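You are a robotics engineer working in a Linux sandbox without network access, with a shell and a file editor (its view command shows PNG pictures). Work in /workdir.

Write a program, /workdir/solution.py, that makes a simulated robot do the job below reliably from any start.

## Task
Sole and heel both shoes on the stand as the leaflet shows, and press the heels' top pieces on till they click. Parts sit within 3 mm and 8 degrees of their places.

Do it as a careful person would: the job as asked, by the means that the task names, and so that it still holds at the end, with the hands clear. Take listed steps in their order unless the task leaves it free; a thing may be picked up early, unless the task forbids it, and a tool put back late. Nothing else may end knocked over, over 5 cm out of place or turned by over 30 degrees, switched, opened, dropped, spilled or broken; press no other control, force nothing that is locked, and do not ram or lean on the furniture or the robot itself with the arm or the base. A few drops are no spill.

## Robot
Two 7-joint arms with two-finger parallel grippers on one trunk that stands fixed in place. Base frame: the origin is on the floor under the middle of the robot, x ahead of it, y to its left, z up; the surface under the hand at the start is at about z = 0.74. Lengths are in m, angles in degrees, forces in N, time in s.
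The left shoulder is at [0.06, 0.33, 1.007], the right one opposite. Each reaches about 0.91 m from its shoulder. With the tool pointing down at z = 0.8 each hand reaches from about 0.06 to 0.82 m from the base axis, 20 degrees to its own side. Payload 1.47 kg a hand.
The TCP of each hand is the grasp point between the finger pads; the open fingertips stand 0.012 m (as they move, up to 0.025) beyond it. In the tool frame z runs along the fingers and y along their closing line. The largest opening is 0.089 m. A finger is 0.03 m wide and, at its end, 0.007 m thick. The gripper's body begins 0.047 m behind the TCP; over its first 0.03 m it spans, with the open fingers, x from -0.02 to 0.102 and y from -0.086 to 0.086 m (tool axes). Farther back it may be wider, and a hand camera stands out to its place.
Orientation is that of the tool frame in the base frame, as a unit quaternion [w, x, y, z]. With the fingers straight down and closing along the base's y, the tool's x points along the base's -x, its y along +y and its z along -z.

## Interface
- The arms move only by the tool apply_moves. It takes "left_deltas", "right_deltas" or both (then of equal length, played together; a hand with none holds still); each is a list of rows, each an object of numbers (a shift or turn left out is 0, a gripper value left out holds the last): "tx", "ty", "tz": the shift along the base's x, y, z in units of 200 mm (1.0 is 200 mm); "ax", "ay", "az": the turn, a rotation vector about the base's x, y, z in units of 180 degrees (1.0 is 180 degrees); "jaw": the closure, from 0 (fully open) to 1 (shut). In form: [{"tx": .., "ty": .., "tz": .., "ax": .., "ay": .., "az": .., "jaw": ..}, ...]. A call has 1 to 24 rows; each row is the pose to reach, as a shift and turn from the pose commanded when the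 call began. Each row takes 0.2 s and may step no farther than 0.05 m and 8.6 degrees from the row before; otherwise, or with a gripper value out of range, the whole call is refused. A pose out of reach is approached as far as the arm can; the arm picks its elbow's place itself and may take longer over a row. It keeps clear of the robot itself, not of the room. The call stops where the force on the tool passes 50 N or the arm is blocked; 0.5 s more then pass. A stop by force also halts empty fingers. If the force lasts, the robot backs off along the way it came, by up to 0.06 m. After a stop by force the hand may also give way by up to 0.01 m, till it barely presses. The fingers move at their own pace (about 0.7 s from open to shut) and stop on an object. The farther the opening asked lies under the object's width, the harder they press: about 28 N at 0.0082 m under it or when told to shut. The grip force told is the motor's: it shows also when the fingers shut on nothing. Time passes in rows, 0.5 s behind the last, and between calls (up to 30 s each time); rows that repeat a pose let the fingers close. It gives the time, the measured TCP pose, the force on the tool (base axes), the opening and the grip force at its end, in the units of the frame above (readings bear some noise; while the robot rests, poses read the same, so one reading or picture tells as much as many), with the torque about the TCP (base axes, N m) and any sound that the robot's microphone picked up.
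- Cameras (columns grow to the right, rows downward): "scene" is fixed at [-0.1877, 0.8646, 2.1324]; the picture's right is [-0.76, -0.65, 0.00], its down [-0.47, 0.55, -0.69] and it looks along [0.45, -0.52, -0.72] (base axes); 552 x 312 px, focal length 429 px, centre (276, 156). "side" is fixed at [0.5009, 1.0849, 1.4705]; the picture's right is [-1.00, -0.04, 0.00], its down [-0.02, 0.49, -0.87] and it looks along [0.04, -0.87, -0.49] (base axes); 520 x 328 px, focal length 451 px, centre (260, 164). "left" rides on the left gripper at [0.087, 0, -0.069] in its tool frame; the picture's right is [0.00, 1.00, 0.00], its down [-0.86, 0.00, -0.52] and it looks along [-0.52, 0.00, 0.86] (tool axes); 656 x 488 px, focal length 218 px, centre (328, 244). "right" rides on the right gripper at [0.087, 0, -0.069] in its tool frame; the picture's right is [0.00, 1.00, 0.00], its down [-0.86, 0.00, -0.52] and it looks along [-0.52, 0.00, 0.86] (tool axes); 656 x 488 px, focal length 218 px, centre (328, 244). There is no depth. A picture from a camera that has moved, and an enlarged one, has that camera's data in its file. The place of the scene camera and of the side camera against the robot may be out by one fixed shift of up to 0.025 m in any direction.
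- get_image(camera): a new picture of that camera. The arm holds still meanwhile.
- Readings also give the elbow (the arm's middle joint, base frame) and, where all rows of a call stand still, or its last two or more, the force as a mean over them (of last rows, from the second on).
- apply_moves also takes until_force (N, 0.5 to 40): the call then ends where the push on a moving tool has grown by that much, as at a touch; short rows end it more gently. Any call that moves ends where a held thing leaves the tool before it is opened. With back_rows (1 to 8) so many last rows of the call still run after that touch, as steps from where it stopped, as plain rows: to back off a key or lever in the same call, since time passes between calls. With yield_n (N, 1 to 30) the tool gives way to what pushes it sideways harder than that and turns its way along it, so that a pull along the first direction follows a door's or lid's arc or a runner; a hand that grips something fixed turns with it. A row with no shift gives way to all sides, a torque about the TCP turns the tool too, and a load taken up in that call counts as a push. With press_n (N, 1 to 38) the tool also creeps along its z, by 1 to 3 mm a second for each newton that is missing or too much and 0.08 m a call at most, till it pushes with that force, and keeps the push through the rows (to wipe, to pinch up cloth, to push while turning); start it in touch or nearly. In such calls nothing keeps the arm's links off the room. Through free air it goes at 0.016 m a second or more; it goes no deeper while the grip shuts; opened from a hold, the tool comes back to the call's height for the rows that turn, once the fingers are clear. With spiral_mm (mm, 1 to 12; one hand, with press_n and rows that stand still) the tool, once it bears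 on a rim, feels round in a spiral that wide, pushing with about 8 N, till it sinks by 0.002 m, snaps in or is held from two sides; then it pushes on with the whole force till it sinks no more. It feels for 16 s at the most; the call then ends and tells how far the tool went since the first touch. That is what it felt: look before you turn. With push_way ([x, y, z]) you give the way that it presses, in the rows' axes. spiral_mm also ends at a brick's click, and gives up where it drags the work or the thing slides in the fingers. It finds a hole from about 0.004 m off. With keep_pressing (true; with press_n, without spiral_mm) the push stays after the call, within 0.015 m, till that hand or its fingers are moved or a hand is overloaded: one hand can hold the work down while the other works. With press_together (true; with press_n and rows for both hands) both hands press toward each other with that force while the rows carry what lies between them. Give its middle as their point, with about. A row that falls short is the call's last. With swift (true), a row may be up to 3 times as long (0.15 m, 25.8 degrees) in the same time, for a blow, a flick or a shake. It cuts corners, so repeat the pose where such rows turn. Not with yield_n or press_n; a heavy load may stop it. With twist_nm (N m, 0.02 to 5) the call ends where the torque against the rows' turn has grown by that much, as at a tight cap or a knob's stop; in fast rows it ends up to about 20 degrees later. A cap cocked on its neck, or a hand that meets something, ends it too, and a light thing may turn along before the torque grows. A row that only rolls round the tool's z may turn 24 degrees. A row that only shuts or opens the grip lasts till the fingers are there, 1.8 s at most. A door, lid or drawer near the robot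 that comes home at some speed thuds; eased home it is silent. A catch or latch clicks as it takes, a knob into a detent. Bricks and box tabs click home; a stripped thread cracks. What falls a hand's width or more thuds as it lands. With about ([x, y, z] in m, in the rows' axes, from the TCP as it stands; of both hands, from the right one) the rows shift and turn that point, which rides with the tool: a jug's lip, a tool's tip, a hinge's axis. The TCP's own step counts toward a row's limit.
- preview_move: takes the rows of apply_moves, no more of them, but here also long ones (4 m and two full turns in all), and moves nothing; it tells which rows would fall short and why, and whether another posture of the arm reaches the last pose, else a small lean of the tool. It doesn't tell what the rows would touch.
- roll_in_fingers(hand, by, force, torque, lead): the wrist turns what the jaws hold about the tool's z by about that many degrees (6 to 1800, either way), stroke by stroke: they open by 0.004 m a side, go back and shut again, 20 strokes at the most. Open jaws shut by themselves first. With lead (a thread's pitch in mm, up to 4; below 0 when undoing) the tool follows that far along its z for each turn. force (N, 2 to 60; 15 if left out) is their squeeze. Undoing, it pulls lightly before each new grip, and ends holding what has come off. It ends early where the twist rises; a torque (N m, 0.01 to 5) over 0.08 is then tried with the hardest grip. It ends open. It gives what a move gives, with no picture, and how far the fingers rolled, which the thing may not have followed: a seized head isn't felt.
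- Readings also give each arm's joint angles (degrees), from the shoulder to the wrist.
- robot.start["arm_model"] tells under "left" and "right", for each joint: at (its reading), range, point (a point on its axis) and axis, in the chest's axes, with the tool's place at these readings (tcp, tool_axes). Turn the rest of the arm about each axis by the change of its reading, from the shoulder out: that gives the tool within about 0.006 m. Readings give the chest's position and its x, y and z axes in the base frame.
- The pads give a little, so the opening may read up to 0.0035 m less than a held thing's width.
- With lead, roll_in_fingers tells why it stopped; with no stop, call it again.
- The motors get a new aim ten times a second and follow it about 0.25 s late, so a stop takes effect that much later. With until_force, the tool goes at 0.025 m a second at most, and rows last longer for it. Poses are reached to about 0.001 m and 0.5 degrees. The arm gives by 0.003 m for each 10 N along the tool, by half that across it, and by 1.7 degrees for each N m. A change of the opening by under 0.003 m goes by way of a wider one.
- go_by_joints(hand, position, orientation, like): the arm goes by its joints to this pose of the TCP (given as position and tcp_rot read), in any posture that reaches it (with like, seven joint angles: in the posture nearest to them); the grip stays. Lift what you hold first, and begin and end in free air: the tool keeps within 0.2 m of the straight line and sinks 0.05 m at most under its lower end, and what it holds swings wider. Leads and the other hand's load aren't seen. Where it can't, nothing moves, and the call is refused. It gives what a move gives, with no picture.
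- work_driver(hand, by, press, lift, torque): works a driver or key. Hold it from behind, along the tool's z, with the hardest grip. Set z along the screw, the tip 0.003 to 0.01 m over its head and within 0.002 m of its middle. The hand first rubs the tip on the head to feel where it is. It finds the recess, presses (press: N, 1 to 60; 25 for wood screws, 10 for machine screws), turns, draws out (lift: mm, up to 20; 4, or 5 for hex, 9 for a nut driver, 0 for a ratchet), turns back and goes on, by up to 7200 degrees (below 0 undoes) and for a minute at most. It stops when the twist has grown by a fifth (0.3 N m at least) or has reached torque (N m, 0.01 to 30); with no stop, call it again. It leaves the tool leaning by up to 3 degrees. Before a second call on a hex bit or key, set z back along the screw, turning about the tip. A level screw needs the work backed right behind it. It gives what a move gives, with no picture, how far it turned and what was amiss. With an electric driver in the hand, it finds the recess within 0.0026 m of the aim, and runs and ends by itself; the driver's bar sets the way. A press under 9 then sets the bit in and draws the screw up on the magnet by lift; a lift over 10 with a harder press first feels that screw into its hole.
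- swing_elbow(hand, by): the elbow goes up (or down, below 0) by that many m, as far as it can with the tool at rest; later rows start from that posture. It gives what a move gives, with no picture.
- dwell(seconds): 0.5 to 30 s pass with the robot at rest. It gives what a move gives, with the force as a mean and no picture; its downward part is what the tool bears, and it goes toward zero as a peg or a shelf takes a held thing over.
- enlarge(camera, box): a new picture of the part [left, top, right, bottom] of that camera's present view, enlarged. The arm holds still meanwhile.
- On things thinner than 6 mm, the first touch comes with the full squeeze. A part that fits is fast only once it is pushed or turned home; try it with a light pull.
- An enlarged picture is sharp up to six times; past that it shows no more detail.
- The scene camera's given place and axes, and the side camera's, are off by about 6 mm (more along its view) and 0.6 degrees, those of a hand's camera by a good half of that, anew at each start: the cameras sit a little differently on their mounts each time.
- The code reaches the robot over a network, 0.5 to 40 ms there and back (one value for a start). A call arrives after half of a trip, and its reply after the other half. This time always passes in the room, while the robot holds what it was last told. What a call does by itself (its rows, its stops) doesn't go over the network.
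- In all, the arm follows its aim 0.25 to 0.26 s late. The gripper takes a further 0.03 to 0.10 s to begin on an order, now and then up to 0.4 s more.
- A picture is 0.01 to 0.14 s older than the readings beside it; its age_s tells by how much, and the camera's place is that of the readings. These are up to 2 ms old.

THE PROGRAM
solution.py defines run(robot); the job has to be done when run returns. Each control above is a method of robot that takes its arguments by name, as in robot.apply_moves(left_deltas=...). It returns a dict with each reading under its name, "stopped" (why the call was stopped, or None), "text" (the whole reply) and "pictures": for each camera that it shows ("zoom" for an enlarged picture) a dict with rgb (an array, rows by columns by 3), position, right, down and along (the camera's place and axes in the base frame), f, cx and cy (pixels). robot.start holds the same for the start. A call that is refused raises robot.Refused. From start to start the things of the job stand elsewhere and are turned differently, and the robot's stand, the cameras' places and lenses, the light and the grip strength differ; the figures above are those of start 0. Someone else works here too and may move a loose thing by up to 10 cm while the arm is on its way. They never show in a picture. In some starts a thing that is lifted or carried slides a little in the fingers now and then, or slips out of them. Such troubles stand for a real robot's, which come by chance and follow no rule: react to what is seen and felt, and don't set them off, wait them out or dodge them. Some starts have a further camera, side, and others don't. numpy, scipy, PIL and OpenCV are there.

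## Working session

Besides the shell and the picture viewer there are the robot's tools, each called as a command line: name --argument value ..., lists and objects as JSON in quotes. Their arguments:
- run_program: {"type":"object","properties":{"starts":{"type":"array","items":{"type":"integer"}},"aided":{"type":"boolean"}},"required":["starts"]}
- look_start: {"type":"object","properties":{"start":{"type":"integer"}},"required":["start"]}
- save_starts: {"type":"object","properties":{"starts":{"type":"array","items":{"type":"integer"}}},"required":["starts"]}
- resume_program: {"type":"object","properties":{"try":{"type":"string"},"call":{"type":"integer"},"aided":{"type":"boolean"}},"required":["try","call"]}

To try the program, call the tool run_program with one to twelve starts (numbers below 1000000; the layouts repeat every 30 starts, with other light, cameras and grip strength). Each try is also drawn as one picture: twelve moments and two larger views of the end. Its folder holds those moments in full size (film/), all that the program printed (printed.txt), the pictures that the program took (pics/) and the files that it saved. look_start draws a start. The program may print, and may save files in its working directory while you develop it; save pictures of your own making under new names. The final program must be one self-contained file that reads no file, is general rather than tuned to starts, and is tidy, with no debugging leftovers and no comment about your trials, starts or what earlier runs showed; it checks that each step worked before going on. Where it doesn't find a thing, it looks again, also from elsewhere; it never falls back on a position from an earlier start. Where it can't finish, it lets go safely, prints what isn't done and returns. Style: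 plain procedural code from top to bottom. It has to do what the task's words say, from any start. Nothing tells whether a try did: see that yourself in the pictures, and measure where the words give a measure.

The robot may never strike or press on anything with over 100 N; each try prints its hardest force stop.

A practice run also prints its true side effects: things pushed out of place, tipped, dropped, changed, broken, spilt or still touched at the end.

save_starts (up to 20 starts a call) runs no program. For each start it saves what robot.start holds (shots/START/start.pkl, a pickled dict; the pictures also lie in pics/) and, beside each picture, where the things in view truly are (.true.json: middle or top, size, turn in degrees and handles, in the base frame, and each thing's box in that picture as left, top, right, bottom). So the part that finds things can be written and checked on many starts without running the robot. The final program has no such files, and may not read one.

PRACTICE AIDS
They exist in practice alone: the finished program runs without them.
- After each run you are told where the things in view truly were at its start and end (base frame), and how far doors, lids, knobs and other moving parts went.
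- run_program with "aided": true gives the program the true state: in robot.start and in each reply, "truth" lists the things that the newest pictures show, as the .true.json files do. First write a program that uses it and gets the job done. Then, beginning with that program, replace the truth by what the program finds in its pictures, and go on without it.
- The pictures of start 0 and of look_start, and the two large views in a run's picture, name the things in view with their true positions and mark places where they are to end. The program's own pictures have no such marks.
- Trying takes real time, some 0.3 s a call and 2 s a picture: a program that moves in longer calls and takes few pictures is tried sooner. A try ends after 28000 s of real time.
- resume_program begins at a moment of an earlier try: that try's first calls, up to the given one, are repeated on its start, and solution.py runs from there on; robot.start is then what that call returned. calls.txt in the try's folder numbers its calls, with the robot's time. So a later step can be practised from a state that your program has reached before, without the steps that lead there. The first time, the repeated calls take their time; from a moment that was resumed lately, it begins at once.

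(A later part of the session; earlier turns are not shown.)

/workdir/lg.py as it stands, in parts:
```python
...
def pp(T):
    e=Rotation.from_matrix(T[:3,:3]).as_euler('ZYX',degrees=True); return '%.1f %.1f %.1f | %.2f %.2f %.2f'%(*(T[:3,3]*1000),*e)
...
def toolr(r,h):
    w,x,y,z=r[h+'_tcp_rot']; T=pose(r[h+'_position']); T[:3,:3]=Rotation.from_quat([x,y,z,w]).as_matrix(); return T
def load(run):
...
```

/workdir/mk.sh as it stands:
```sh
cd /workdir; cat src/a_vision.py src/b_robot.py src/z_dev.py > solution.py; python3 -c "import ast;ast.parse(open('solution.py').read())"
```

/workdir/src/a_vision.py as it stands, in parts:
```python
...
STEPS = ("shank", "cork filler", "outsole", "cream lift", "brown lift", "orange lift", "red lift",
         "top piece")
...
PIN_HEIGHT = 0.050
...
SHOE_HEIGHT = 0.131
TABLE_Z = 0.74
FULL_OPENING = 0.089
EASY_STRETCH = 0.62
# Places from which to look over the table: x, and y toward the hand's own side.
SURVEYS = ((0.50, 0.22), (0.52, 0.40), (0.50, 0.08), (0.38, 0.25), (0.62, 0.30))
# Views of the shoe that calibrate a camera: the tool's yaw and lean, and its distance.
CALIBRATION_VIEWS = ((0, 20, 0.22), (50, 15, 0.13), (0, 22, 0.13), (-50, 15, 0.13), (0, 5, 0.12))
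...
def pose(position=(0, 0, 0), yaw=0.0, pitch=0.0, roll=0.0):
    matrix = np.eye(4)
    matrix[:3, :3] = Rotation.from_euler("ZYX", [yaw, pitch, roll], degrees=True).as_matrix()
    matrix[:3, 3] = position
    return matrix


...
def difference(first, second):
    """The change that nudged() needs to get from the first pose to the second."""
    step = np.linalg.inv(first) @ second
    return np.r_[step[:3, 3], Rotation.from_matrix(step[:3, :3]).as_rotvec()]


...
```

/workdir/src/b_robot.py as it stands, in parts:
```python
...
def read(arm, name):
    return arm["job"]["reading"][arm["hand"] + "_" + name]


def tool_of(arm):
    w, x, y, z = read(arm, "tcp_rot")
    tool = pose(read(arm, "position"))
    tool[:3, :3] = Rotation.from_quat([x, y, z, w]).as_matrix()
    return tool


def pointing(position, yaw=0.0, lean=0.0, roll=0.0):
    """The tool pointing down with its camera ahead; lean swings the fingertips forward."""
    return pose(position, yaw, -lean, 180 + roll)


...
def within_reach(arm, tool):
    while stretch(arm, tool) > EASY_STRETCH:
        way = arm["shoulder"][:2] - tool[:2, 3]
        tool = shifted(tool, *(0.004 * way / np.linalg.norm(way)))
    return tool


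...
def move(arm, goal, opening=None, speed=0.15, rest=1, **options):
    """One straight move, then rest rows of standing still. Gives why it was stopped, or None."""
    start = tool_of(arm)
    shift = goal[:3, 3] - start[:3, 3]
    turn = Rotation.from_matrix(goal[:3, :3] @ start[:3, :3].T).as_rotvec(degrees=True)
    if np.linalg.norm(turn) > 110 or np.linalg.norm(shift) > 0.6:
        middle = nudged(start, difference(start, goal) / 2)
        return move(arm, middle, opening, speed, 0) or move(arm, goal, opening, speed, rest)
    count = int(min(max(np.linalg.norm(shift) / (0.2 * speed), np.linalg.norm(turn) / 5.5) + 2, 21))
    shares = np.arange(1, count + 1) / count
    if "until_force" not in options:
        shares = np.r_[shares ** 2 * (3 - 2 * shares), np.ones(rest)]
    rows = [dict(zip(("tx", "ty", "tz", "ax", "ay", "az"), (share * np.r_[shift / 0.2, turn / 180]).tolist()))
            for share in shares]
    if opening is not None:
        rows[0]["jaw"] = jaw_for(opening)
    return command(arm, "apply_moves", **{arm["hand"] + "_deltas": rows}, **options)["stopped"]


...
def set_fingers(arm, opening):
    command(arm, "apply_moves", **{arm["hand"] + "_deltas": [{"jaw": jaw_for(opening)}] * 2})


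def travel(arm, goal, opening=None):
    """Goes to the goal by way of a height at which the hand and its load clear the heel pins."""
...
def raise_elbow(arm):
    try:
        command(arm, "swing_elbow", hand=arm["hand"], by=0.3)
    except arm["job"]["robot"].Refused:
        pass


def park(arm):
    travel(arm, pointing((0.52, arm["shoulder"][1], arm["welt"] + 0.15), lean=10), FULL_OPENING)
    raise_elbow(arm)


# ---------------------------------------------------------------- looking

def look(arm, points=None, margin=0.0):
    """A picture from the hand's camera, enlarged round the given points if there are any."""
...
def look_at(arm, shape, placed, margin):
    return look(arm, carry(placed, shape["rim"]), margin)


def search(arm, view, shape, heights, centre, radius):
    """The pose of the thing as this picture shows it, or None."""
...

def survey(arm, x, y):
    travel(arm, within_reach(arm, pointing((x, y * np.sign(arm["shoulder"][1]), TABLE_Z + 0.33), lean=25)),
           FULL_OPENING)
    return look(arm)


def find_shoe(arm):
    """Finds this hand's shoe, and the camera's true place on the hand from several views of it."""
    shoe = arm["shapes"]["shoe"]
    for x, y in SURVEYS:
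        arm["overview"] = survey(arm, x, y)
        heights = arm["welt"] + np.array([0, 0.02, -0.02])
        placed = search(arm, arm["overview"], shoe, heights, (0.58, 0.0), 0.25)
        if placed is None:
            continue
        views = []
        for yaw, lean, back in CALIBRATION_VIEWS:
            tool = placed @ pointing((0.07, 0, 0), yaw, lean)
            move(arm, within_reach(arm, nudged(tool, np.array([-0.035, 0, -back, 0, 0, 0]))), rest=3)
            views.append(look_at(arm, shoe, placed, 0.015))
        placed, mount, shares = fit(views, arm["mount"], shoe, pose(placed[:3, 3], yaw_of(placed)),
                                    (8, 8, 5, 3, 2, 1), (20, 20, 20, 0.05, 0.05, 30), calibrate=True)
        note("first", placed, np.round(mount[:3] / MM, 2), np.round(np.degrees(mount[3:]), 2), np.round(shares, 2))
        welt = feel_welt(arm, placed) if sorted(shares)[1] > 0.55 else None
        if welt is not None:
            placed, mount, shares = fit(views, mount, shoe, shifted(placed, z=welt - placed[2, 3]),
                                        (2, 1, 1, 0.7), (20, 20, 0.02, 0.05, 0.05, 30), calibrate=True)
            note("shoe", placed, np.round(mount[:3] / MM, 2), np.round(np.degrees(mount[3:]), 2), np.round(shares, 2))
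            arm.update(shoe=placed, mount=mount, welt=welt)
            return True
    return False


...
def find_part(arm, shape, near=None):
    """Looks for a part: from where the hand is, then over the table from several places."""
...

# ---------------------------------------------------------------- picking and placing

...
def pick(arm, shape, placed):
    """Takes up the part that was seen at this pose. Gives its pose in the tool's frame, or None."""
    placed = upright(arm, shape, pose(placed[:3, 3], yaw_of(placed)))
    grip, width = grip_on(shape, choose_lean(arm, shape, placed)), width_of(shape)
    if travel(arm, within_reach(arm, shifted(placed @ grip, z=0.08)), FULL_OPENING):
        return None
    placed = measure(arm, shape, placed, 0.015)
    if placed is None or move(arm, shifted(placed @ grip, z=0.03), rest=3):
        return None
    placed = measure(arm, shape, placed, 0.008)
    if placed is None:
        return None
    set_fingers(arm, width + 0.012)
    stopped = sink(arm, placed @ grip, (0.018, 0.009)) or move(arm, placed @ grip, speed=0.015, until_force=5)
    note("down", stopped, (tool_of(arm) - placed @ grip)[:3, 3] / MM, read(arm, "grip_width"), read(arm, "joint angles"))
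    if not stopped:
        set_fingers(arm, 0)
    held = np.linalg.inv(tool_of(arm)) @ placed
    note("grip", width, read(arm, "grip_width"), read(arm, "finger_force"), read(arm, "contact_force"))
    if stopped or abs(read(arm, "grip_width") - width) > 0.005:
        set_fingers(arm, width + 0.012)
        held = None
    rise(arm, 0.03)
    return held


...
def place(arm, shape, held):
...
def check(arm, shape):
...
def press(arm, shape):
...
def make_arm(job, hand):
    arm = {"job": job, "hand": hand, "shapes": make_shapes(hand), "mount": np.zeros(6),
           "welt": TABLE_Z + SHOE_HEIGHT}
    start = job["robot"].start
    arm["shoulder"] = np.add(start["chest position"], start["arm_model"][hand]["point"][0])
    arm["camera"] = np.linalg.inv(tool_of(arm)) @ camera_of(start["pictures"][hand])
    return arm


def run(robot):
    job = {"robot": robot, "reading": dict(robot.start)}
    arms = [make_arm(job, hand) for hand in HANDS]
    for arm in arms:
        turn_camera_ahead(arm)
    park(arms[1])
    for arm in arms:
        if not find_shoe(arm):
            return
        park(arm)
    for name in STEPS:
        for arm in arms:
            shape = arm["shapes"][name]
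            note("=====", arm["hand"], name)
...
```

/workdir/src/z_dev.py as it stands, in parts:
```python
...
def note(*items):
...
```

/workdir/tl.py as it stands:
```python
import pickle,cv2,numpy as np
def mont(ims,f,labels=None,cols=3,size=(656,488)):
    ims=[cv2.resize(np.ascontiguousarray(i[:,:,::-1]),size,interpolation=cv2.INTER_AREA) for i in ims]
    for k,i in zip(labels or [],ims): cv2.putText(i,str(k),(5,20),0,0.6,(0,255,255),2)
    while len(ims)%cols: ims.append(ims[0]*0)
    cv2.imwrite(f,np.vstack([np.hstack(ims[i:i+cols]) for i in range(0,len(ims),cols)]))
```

View /workdir/v/a.png

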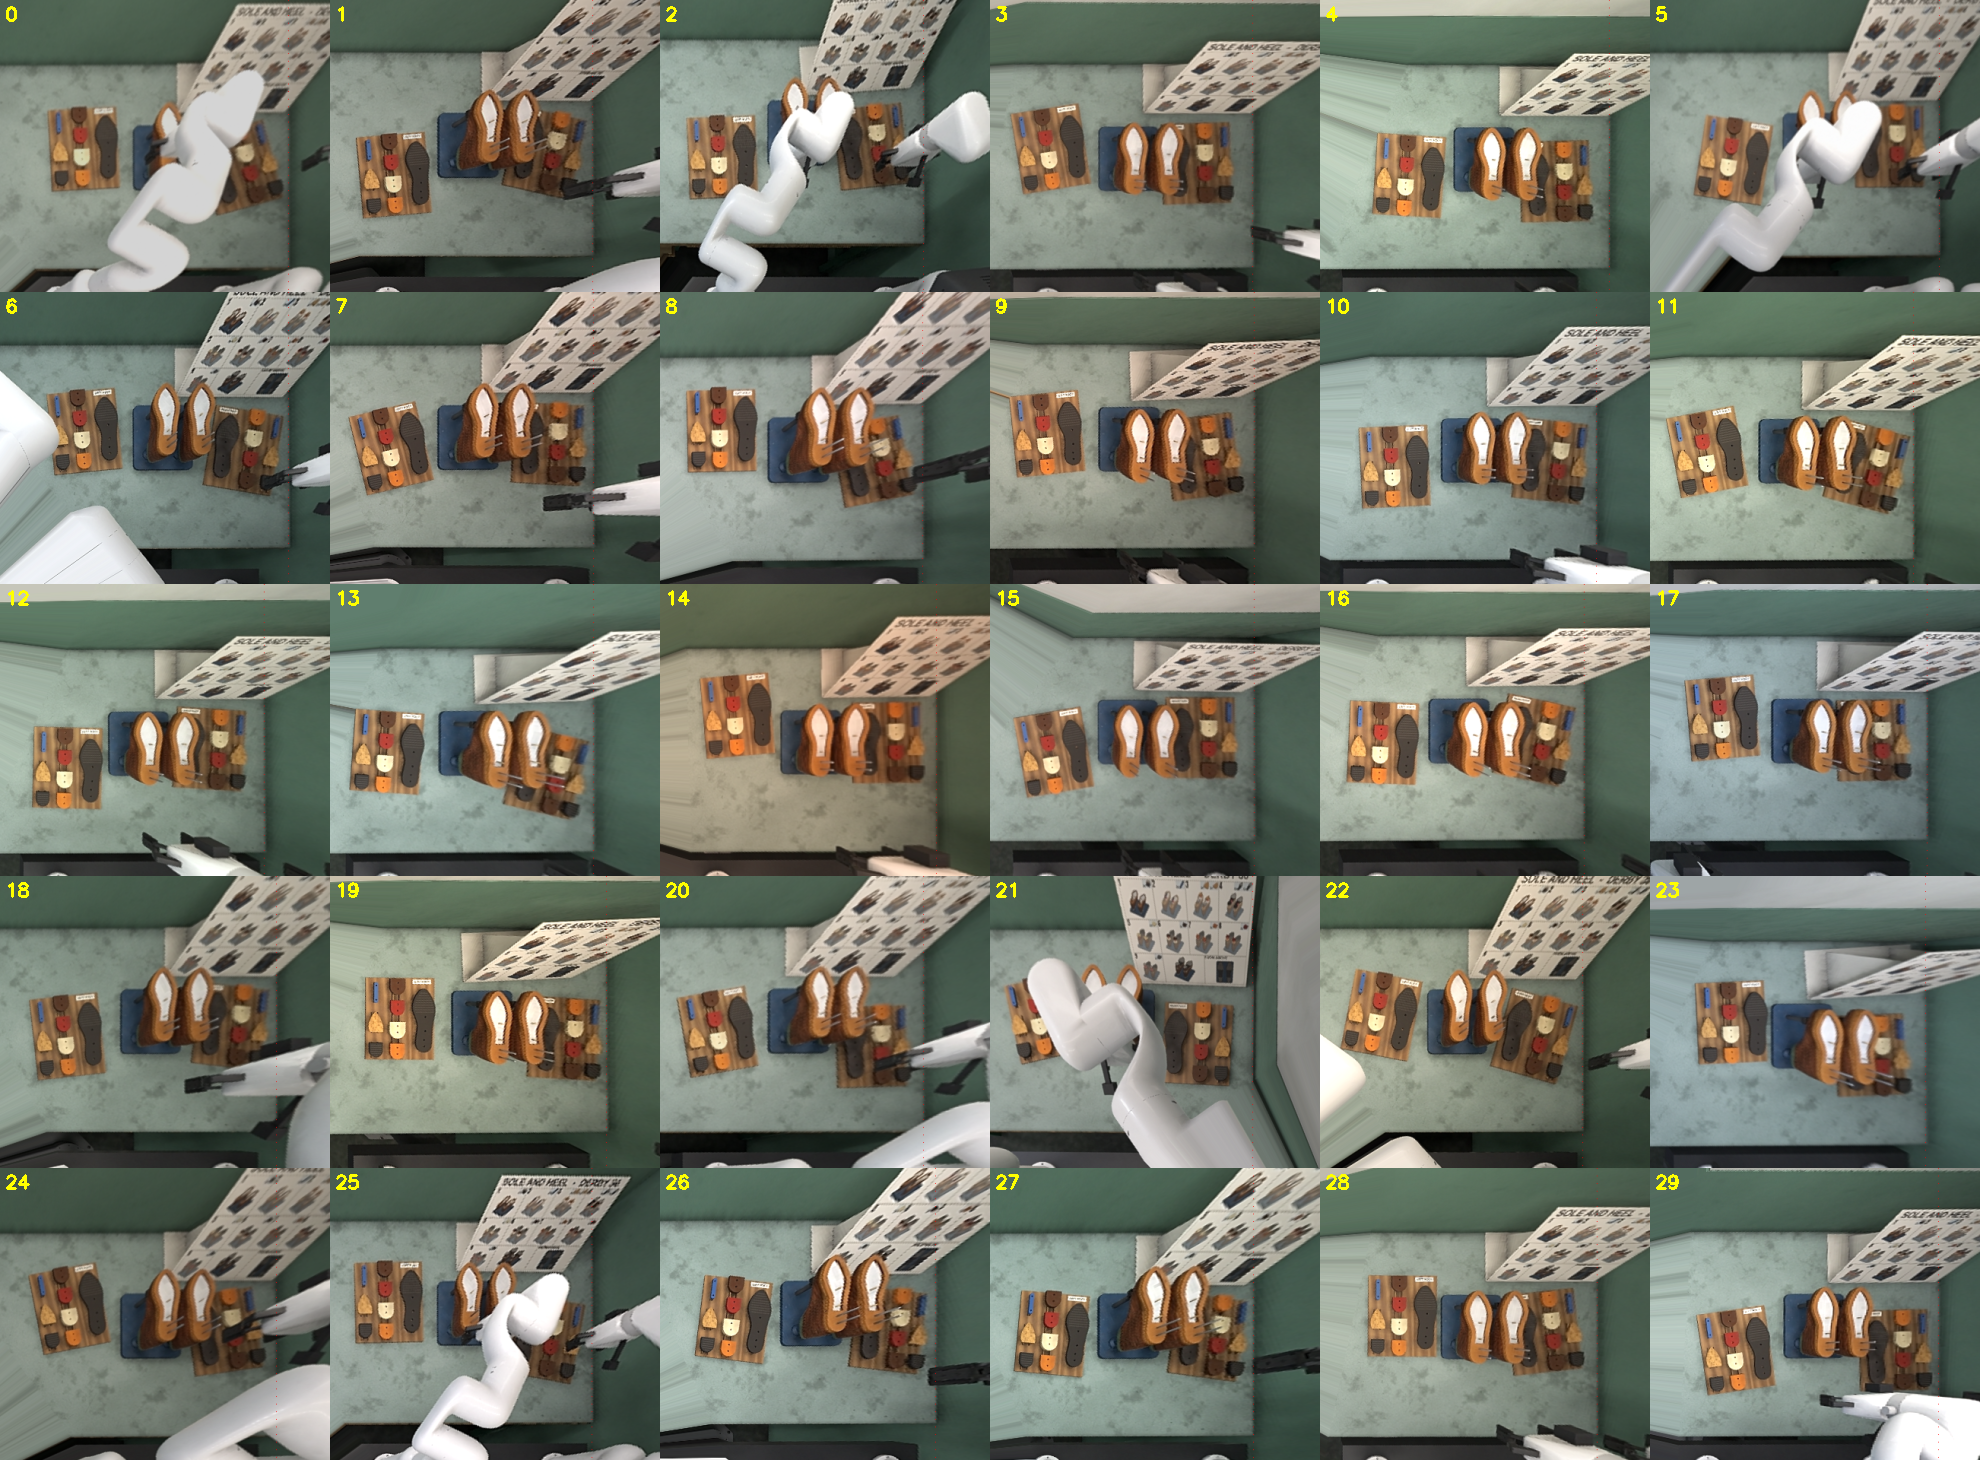

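```bash
cd /workdir && python3 - <<'E'
s=open('src/b_robot.py').read()
old=s[s.index('def park(arm):'):s.index('# ---------------------------------------------------------------- looking')]
s=s.replace(old,'''def stand_off(arm, spot):
    """Goes to look over the table from a spot given from the shoe: ahead, and to the hand's own side."""
    x, y = arm["shoe"][:2, 3] + np.multiply(spot, (1, arm["side"]))
    stopped = travel(arm, within_reach(arm, pointing((x, y, arm["welt"] + 0.18), lean=20)), FULL_OPENING)
    if arm["side"] * (read(arm, "elbow")[1] - arm["shoulder"][1]) > 0.03:
        raise_elbow(arm)
    return stopped


''')
old=s[s.index('def survey('):s.index('        if placed is None:\n            continue')]
s=s.replace(old,'''def find_shoe(arm):
    """Finds this hand's shoe, and the camera's true place on the hand from several views of it."""
    shoe = arm["shapes"]["shoe"]
    for spot in SHOE_LOOKOUTS:
        stand_off(arm, spot)
        heights = arm["welt"] + np.array([0, 0.02, -0.02])
        placed = search(arm, look(arm), shoe, heights, arm["shoe"][:2, 3], 0.25)
''')
s=s.replace('''            views.append(look_at(arm, shoe, placed, 0.015))
''','''            views.append(look_at(arm, shoe, placed, 0.015))
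            note("elbow", read(arm, "elbow"), read(arm, "joint angles"))
''')
old=s[s.index('    for x, y in SURVEYS:'):s.index('# ---------------------------------------------------------------- picking')]
s=s.replace(old,'''    for spot in TRAY_LOOKOUTS:
        if spot != arm.get("spot"):
            stand_off(arm, spot)
        placed = search(arm, look(arm), shape, heights, arm["shoe"][:2, 3] + (0.03, 0.3 * arm["side"]), 0.3)
        if placed is not None:
            return placed
    return None


''')
s=s.replace('''        if spot != arm.get("spot"):
            stand_off(arm, spot)
''','''        stand_off(arm, spot)
''')
s=s.replace('''    start = tool_of(arm)
    height = arm["welt"] + PIN_HEIGHT + 0.06
''','''    start = tool_of(arm)
    if np.abs(difference(start, goal)).max() < 0.008:
        return None
    height = arm["welt"] + PIN_HEIGHT + 0.06
''')
s=s.replace('''z=0.08)), FULL_OPENING):''','''z=0.08)), width + 0.012):''')
s=s.replace('''    set_fingers(arm, width + 0.012)
    stopped = sink''','''    stopped = sink''')
s=s.replace('''           "welt": TABLE_Z + SHOE_HEIGHT}
''','''           "welt": TABLE_Z + SHOE_HEIGHT, "side": 1 if hand == "left" else -1}
    arm["shoe"] = pose((0.57, 0, arm["welt"]))
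''')
old=s[s.index('    park(arms[1])'):]
s=s.replace(old,'''    stand_off(arms[1], TRAY_LOOKOUTS[0])
    for arm in arms:
        if not find_shoe(arm):
            return
        stand_off(arm, TRAY_LOOKOUTS[0])
    for name in STEPS:
        for arm in arms:
            shape = arm["shapes"][name]
            note("=====", arm["hand"], name)
            placed = None
            for _ in range(3):
                placed = find_part(arm, shape, placed)
                if placed is None:
                    return
                note("found", placed)
                held = pick(arm, shape, placed)
                if held is not None:
                    break
            if held is None or not place(arm, shape, held):
                return
            check(arm, shape)
            if name == "top piece":
                press(arm, shape)
                check(arm, shape)
            stand_off(arm, TRAY_LOOKOUTS[0])
''')
open('src/b_robot.py','w').write(s)
s=open('src/a_vision.py').read()
old=s[s.index('# Places from which'):s.index('# Views of the shoe')]
s=s.replace(old,'''# Places to look from, given from the shoe: ahead, and toward the hand's own side.
SHOE_LOOKOUTS = ((-0.05, 0.15), (-0.02, 0.03), (-0.12, 0.10))
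TRAY_LOOKOUTS = ((-0.05, 0.27), (-0.18, 0.22), (0.05, 0.30), (-0.05, 0.12))
''')
open('src/a_vision.py','w').write(s)
E
sh mk.sh
```

```text
(no output)
```

run_program --starts '[6]' --aided true

```text
start 6: the program ran to its end; ended at 187 s after 115 calls; force stops 0; side effects: none; picture: runs/013_start6/film.png
truly, at the start (base frame, m): blue shank middle [0.708, -0.517, 0.757], turned -10.0 degrees; right-foot cork filler middle [0.598, -0.499, 0.757], turned -10.0 degrees; right-foot treaded outsole middle [0.635, -0.319, 0.758], turned -10.0 degrees; cream heel lift middle [0.662, -0.427, 0.758], turned -10.0 degrees; brown heel lift middle [0.501, -0.4, 0.758], turned -10.0 degrees; orange heel lift middle [0.745, -0.442, 0.758], turned -10.0 degrees; red heel lift middle [0.584, -0.414, 0.758], turned -10.0 degrees; blue shank middle [0.793, 0.328, 0.757], turned 5.0 degrees; left-foot cork filler middle [0.682, 0.318, 0.757], turned 5.0 degrees; left-foot treaded outsole middle [0.705, 0.136, 0.758], turned 5.0 degrees; cream heel lift middle [0.659, 0.234, 0.758], turned 5.0 degrees; brown heel lift middle [0.823, 0.249, 0.758], turned 5.0 degrees; orange heel lift middle [0.579, 0.226, 0.758], turned 5.0 degrees; red heel lift middle [0.743, 0.242, 0.758], turned 5.0 degrees; black heel top piece middle [0.493, -0.48, 0.759], turned -10.0 degrees; black heel top piece middle [0.576, 0.308, 0.759], turned 5.0 degrees
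truly, at the end (base frame, m): blue shank middle [0.662, -0.141, 0.868], turned 0.0 degrees; right-foot cork filler middle [0.598, -0.499, 0.757], turned -10.0 degrees; right-foot treaded outsole middle [0.635, -0.319, 0.758], turned -10.0 degrees; cream heel lift middle [0.662, -0.427, 0.758], turned -10.0 degrees; brown heel lift middle [0.501, -0.4, 0.758], turned -10.0 degrees; orange heel lift middle [0.745, -0.442, 0.758], turned -10.0 degrees; red heel lift middle [0.584, -0.414, 0.758], turned -10.0 degrees; blue shank middle [0.662, -0.029, 0.868], turned 0.0 degrees; left-foot cork filler middle [0.684, 0.335, 0.756], turned 1.0 degrees; left-foot treaded outsole middle [0.705, 0.136, 0.758], turned 5.0 degrees; cream heel lift middle [0.659, 0.234, 0.758], turned 5.0 degrees; brown heel lift middle [0.823, 0.249, 0.758], turned 5.0 degrees; orange heel lift middle [0.579, 0.226, 0.758], turned 5.0 degrees; red heel lift middle [0.743, 0.242, 0.758], turned 5.0 degrees; black heel top piece middle [0.493, -0.48, 0.759], turned -10.0 degrees; black heel top piece middle [0.576, 0.308, 0.759], turned 5.0 degrees
 116s check [-0.28, 0.23, -0.4] [-0.0, 0.0, 0.12]
#67 121s ===== right shank
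#68 121s found [708.7 -518.5 756.3 | -9.5 0.5 0.1]
#71 126s    truth blue shank [0.708, -0.517, 0.757] -10 0 [0.754, 0.76]
#71 126s measure [707.0 -517.8 760.4 | -9.6 0.0 -0.0] 1
#73 128s    truth blue shank [0.708, -0.517, 0.757] -10 0 [0.754, 0.76]
#73 128s measure [706.9 -517.8 760.3 | -9.6 0.0 -0.0] 0.9929
#74 129s   sink 18 [1.29, -0.36, -0.07] [-0.01, -0.2, -0.09] [-0.6, 0.6, 0.3]
#75 130s   sink 9 [-0.51, -0.26, -0.17] [-0.13, -0.19, -0.1] [-0.1, 0.0, 0.3]
#76 132s down None [-0.11, 0.44, -0.07] 0.027 [-5.4, 42.0, -12.7, 94.9, 22.1, 27.5, -22.2]
#77 133s grip 0.015 0.0147 28.1 [0.4, -0.5, -0.2]
#81 142s travel None [30.5, 20.9, -12.6, 102.0, -2.7, 40.4, 21.1]
#82 142s    truth blue shank [0.661, -0.139, 0.903] 0 0 [0.9, 0.906]
#82 142s in hand [0.07, 0.29, 0.56] [0.0, 0.27, 0.05] 0.8289 0.0147 [661.0 -139.2 906.8 | 0.3 0.2 -0.3]
#83 143s   sink 25 [0.09, -1.91, -1.22] [0.06, 0.14, 0.02] [-0.5, -0.4, -0.7]
#84 144s   sink 20 [0.99, 0.29, -0.32] [0.08, 0.14, -0.1] [0.6, 0.2, 0.0]
#85 145s   sink 16 [0.69, -0.11, -1.02] [0.19, -0.44, -0.08] [0.1, -0.1, -0.3]
#86 148s enter None [-0.2, 0.42, 7.28] [-0.3, -0.4, 0.3]
#87 149s set None [-0.2, -0.28, 3.98] [0.6, 0.9, 0.6]
#91 153s    truth blue shank [0.662, -0.141, 0.868] 0 0 [0.865, 0.871]
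#91 153s measure [661.2 -141.3 870.9 | 0.5 0.0 -0.0] 0.8929
#91 153s check [-0.37, -0.58, -0.09] [-0.0, 0.0, 0.28]
#93 158s ===== left cork filler
#94 158s found [663.7 314.5 761.9 | 5.3 0.4 0.2]
#97 162s    truth left-foot cork filler [0.682, 0.318, 0.757] 5 0 [0.754, 0.76]
#97 162s measure [663.3 315.7 760.0 | 4.9 -0.0 0.0] 1
#99 164s    truth left-foot cork filler [0.682, 0.318, 0.757] 5 0 [0.754, 0.76]
#99 164s measure [662.9 315.6 760.2 | 4.9 0.0 0.0] 1
#100 166s   sink 18 [-1.85, -0.9, -0.98] [-0.34, -0.3, 0.09] [0.2, -0.3, -0.1]
#101 167s   sink 9 [-1.55, -0.8, -1.08] [0.06, 0.18, -0.31] [0.2, 0.3, 0.1]
#102 168s down None [1.55, -0.6, 1.82] 0.0688 [-14.9, 31.6, 15.1, 115.3, -33.7, 15.1, 32.5]
#103 170s grip 0.05633 0 21.6 [-2.2, -0.3, 7.1]
#109 179s found [666.5 333.2 747.6 | 4.4 -0.8 -0.9]
#112 185s    truth left-foot cork filler [0.684, 0.335, 0.756] 1 22 [0.741, 0.77]
#112 185s measure [662.4 334.1 742.4 | 3.7 0.0 -0.0] 0.5455
#113 185s found [664.2 334.1 743.2 | 1.7 0.9 -0.1]
#115 187s    truth left-foot cork filler [0.684, 0.335, 0.756] 1 22 [0.741, 0.77]
#115 187s measure [663.4 334.1 743.0 | 3.2 0.0 -0.0] 0.5315
cpu 18.592103987
```

```bash
cd /workdir && head -32 runs/013_start6/printed.txt | cut -c1-170; python3 - <<'E'
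from lg import *
V,N,C=load(13)
for n,(h,c,a,r) in C.items():
    if 98<n<107 and 'time_s' in r and h+'_position' in r: print(n,h,c,r['time_s'],pp(toolr(r,h)),r[h+'_grip_width'],r[h+'_finger_force'],r[h+'_contact_force'],r[h+'_moment'])
ks=[94,97,99,105,109,112]
mont([V[k]['rgb'] for k in ks if k in V],'v/a.png',ks,3)
E
```

```text
#7 19s elbow [0.1888, 0.3021, 1.2726] [-6.7, 19.7, 55.3, 90.3, -31.8, 65.8, 54.7]
#9 22s elbow [0.2672, 0.2125, 1.1876] [21.8, 44.4, 36.4, 57.0, -38.0, 87.3, 102.1]
#11 26s elbow [0.2206, 0.3029, 1.2574] [-3.5, 26.0, 50.0, 96.9, -41.0, 54.5, 61.7]
#13 29s elbow [0.2619, 0.361, 1.221] [-22.3, 38.3, 65.4, 89.4, -33.2, 59.8, -3.2]
#15 32s elbow [0.282, 0.268, 1.1923] [6.3, 43.9, 47.1, 63.7, -33.1, 80.4, 47.2]
#15 32s first [589.9 -25.0 868.9 | -0.1 -0.0 -0.0] [-3.28, -1.06, -5.27] [-0.18, -0.07, 0.18] [0.84, 0.88, 0.87, 0.82, 0.7]
#18 38s   sink 6 [0.12, -1.12, 0.36] [0.11, -0.04, -0.34] [-0.6, 0.3, 0.4]
#19 40s TEXT ["stopped in row 9 (left hand): the force on the tool changed by as much as was asked; the commanded pose now lies on the row's line, as far along as the too
#19 40s touch stopped in row 9 (left hand): the force on the tool changed by as much as was asked; the commanded pose now lies on the row's line, as far along as the tool
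#20 42s shoe [590.0 -24.9 871.2 | -0.2 -0.0 -0.0] [-3.2, -0.23, -7.34] [-0.12, -0.1, 0.23] [0.84, 0.88, 0.87, 0.82, 0.7]
#26 54s elbow [0.0872, -0.3192, 1.3028] [27.0, -4.4, -3.7, 111.6, -9.6, 54.8, 27.9]
#28 57s elbow [0.1683, -0.3042, 1.2828] [17.7, 11.4, -8.5, 103.7, 14.2, 54.4, -47.9]
#30 60s elbow [0.1156, -0.3036, 1.2987] [29.4, 2.7, -8.0, 119.1, -11.6, 38.3, 29.1]
#32 64s elbow [0.1935, -0.2361, 1.2527] [37.6, 23.7, -12.2, 85.0, -10.6, 68.5, 79.8]
#34 67s elbow [0.1937, -0.2767, 1.2675] [22.7, 18.8, -4.7, 90.8, 0.1, 65.8, 18.3]
#34 67s first [589.6 -145.0 871.7 | 0.2 0.0 -0.0] [-0.23, 3.61, -0.98] [-0.02, -0.17, -0.07] [0.93, 0.89, 0.86, 0.93, 0.9]
#37 73s   sink 6 [0.38, -0.96, 0.01] [-0.1, 0.22, -0.35] [0.2, -0.2, 0.1]
#38 76s TEXT ["stopped in row 12 (right hand): the force on the tool changed by as much as was asked; the commanded pose now lies on the row's line, as far along as the t
#38 76s touch stopped in row 12 (right hand): the force on the tool changed by as much as was asked; the commanded pose now lies on the row's line, as far along as the to
#39 78s shoe [589.6 -145.0 871.0 | 0.2 0.0 -0.0] [-0.22, 3.33, -0.35] [-0.05, -0.17, -0.05] [0.93, 0.89, 0.83, 0.93, 0.92]
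#41 83s ===== left shank
#42 83s found [796.6 328.5 756.2 | -174.7 -0.9 0.1]
#45 89s    truth blue shank [0.793, 0.328, 0.757] 5 0 [0.754, 0.76]
#45 89s measure [792.7 327.9 759.9 | 5.2 -0.0 0.0] 1
#47 91s    truth blue shank [0.793, 0.328, 0.757] 5 0 [0.754, 0.76]
#47 91s measure [792.6 327.8 759.7 | 5.2 -0.0 -0.0] 1
#48 92s   sink 18 [-1.74, 2.78, -1.58] [-0.22, -0.09, -0.08] [0.2, 0.2, 0.0]
#49 94s   sink 9 [0.46, -1.52, 0.32] [0.24, -0.29, -0.0] [1.3, 0.3, 0.3]
#50 95s down None [0.66, -0.32, 0.42] 0.0266 [-17.3, 55.8, 26.2, 74.2, -35.6, 39.0, 25.2]
#51 96s grip 0.015 0.0147 28.2 [0.2, -0.5, 0.4]
#55 105s travel None [11.2, 41.3, 33.8, 75.1, -38.4, 58.4, 52.8]
#56 105s    truth blue shank [0.663, -0.031, 0.901] 0 1 [0.898, 0.905]
100 left apply_moves 165.7 658.7 314.5 799.7 | 4.83 -20.74 179.70 0.0688 0.0 [0.2, -0.3, -0.1] [-0.02, 0.0, 0.05]
101 left apply_moves 166.8 659.0 314.6 790.6 | 5.26 -21.22 179.95 0.0688 0.0 [0.2, 0.3, 0.1] [0.03, 0.02, 0.03]
102 left apply_moves 168.2 662.1 314.8 784.5 | 4.68 -21.11 179.95 0.0688 0.0 [-0.7, -0.1, -0.5] [-0.03, -0.02, -0.02]
103 left apply_moves 169.7 662.4 314.5 788.0 | 4.34 -21.24 -179.53 0.0 21.6 [-2.2, -0.3, 7.1] [-0.02, 0.06, -0.03]
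104 left apply_moves 171.4 662.7 314.8 787.4 | 4.48 -20.88 -179.66 0.068 0.1 [0.1, 0.6, -0.1] [-0.01, 0.02, 0.01]
105 left apply_moves 173.1 661.5 315.2 813.3 | 4.48 -20.88 -179.66 0.068 0.1 [0.2, 0.0, 0.4] [-0.01, 0.01, 0.03]
```

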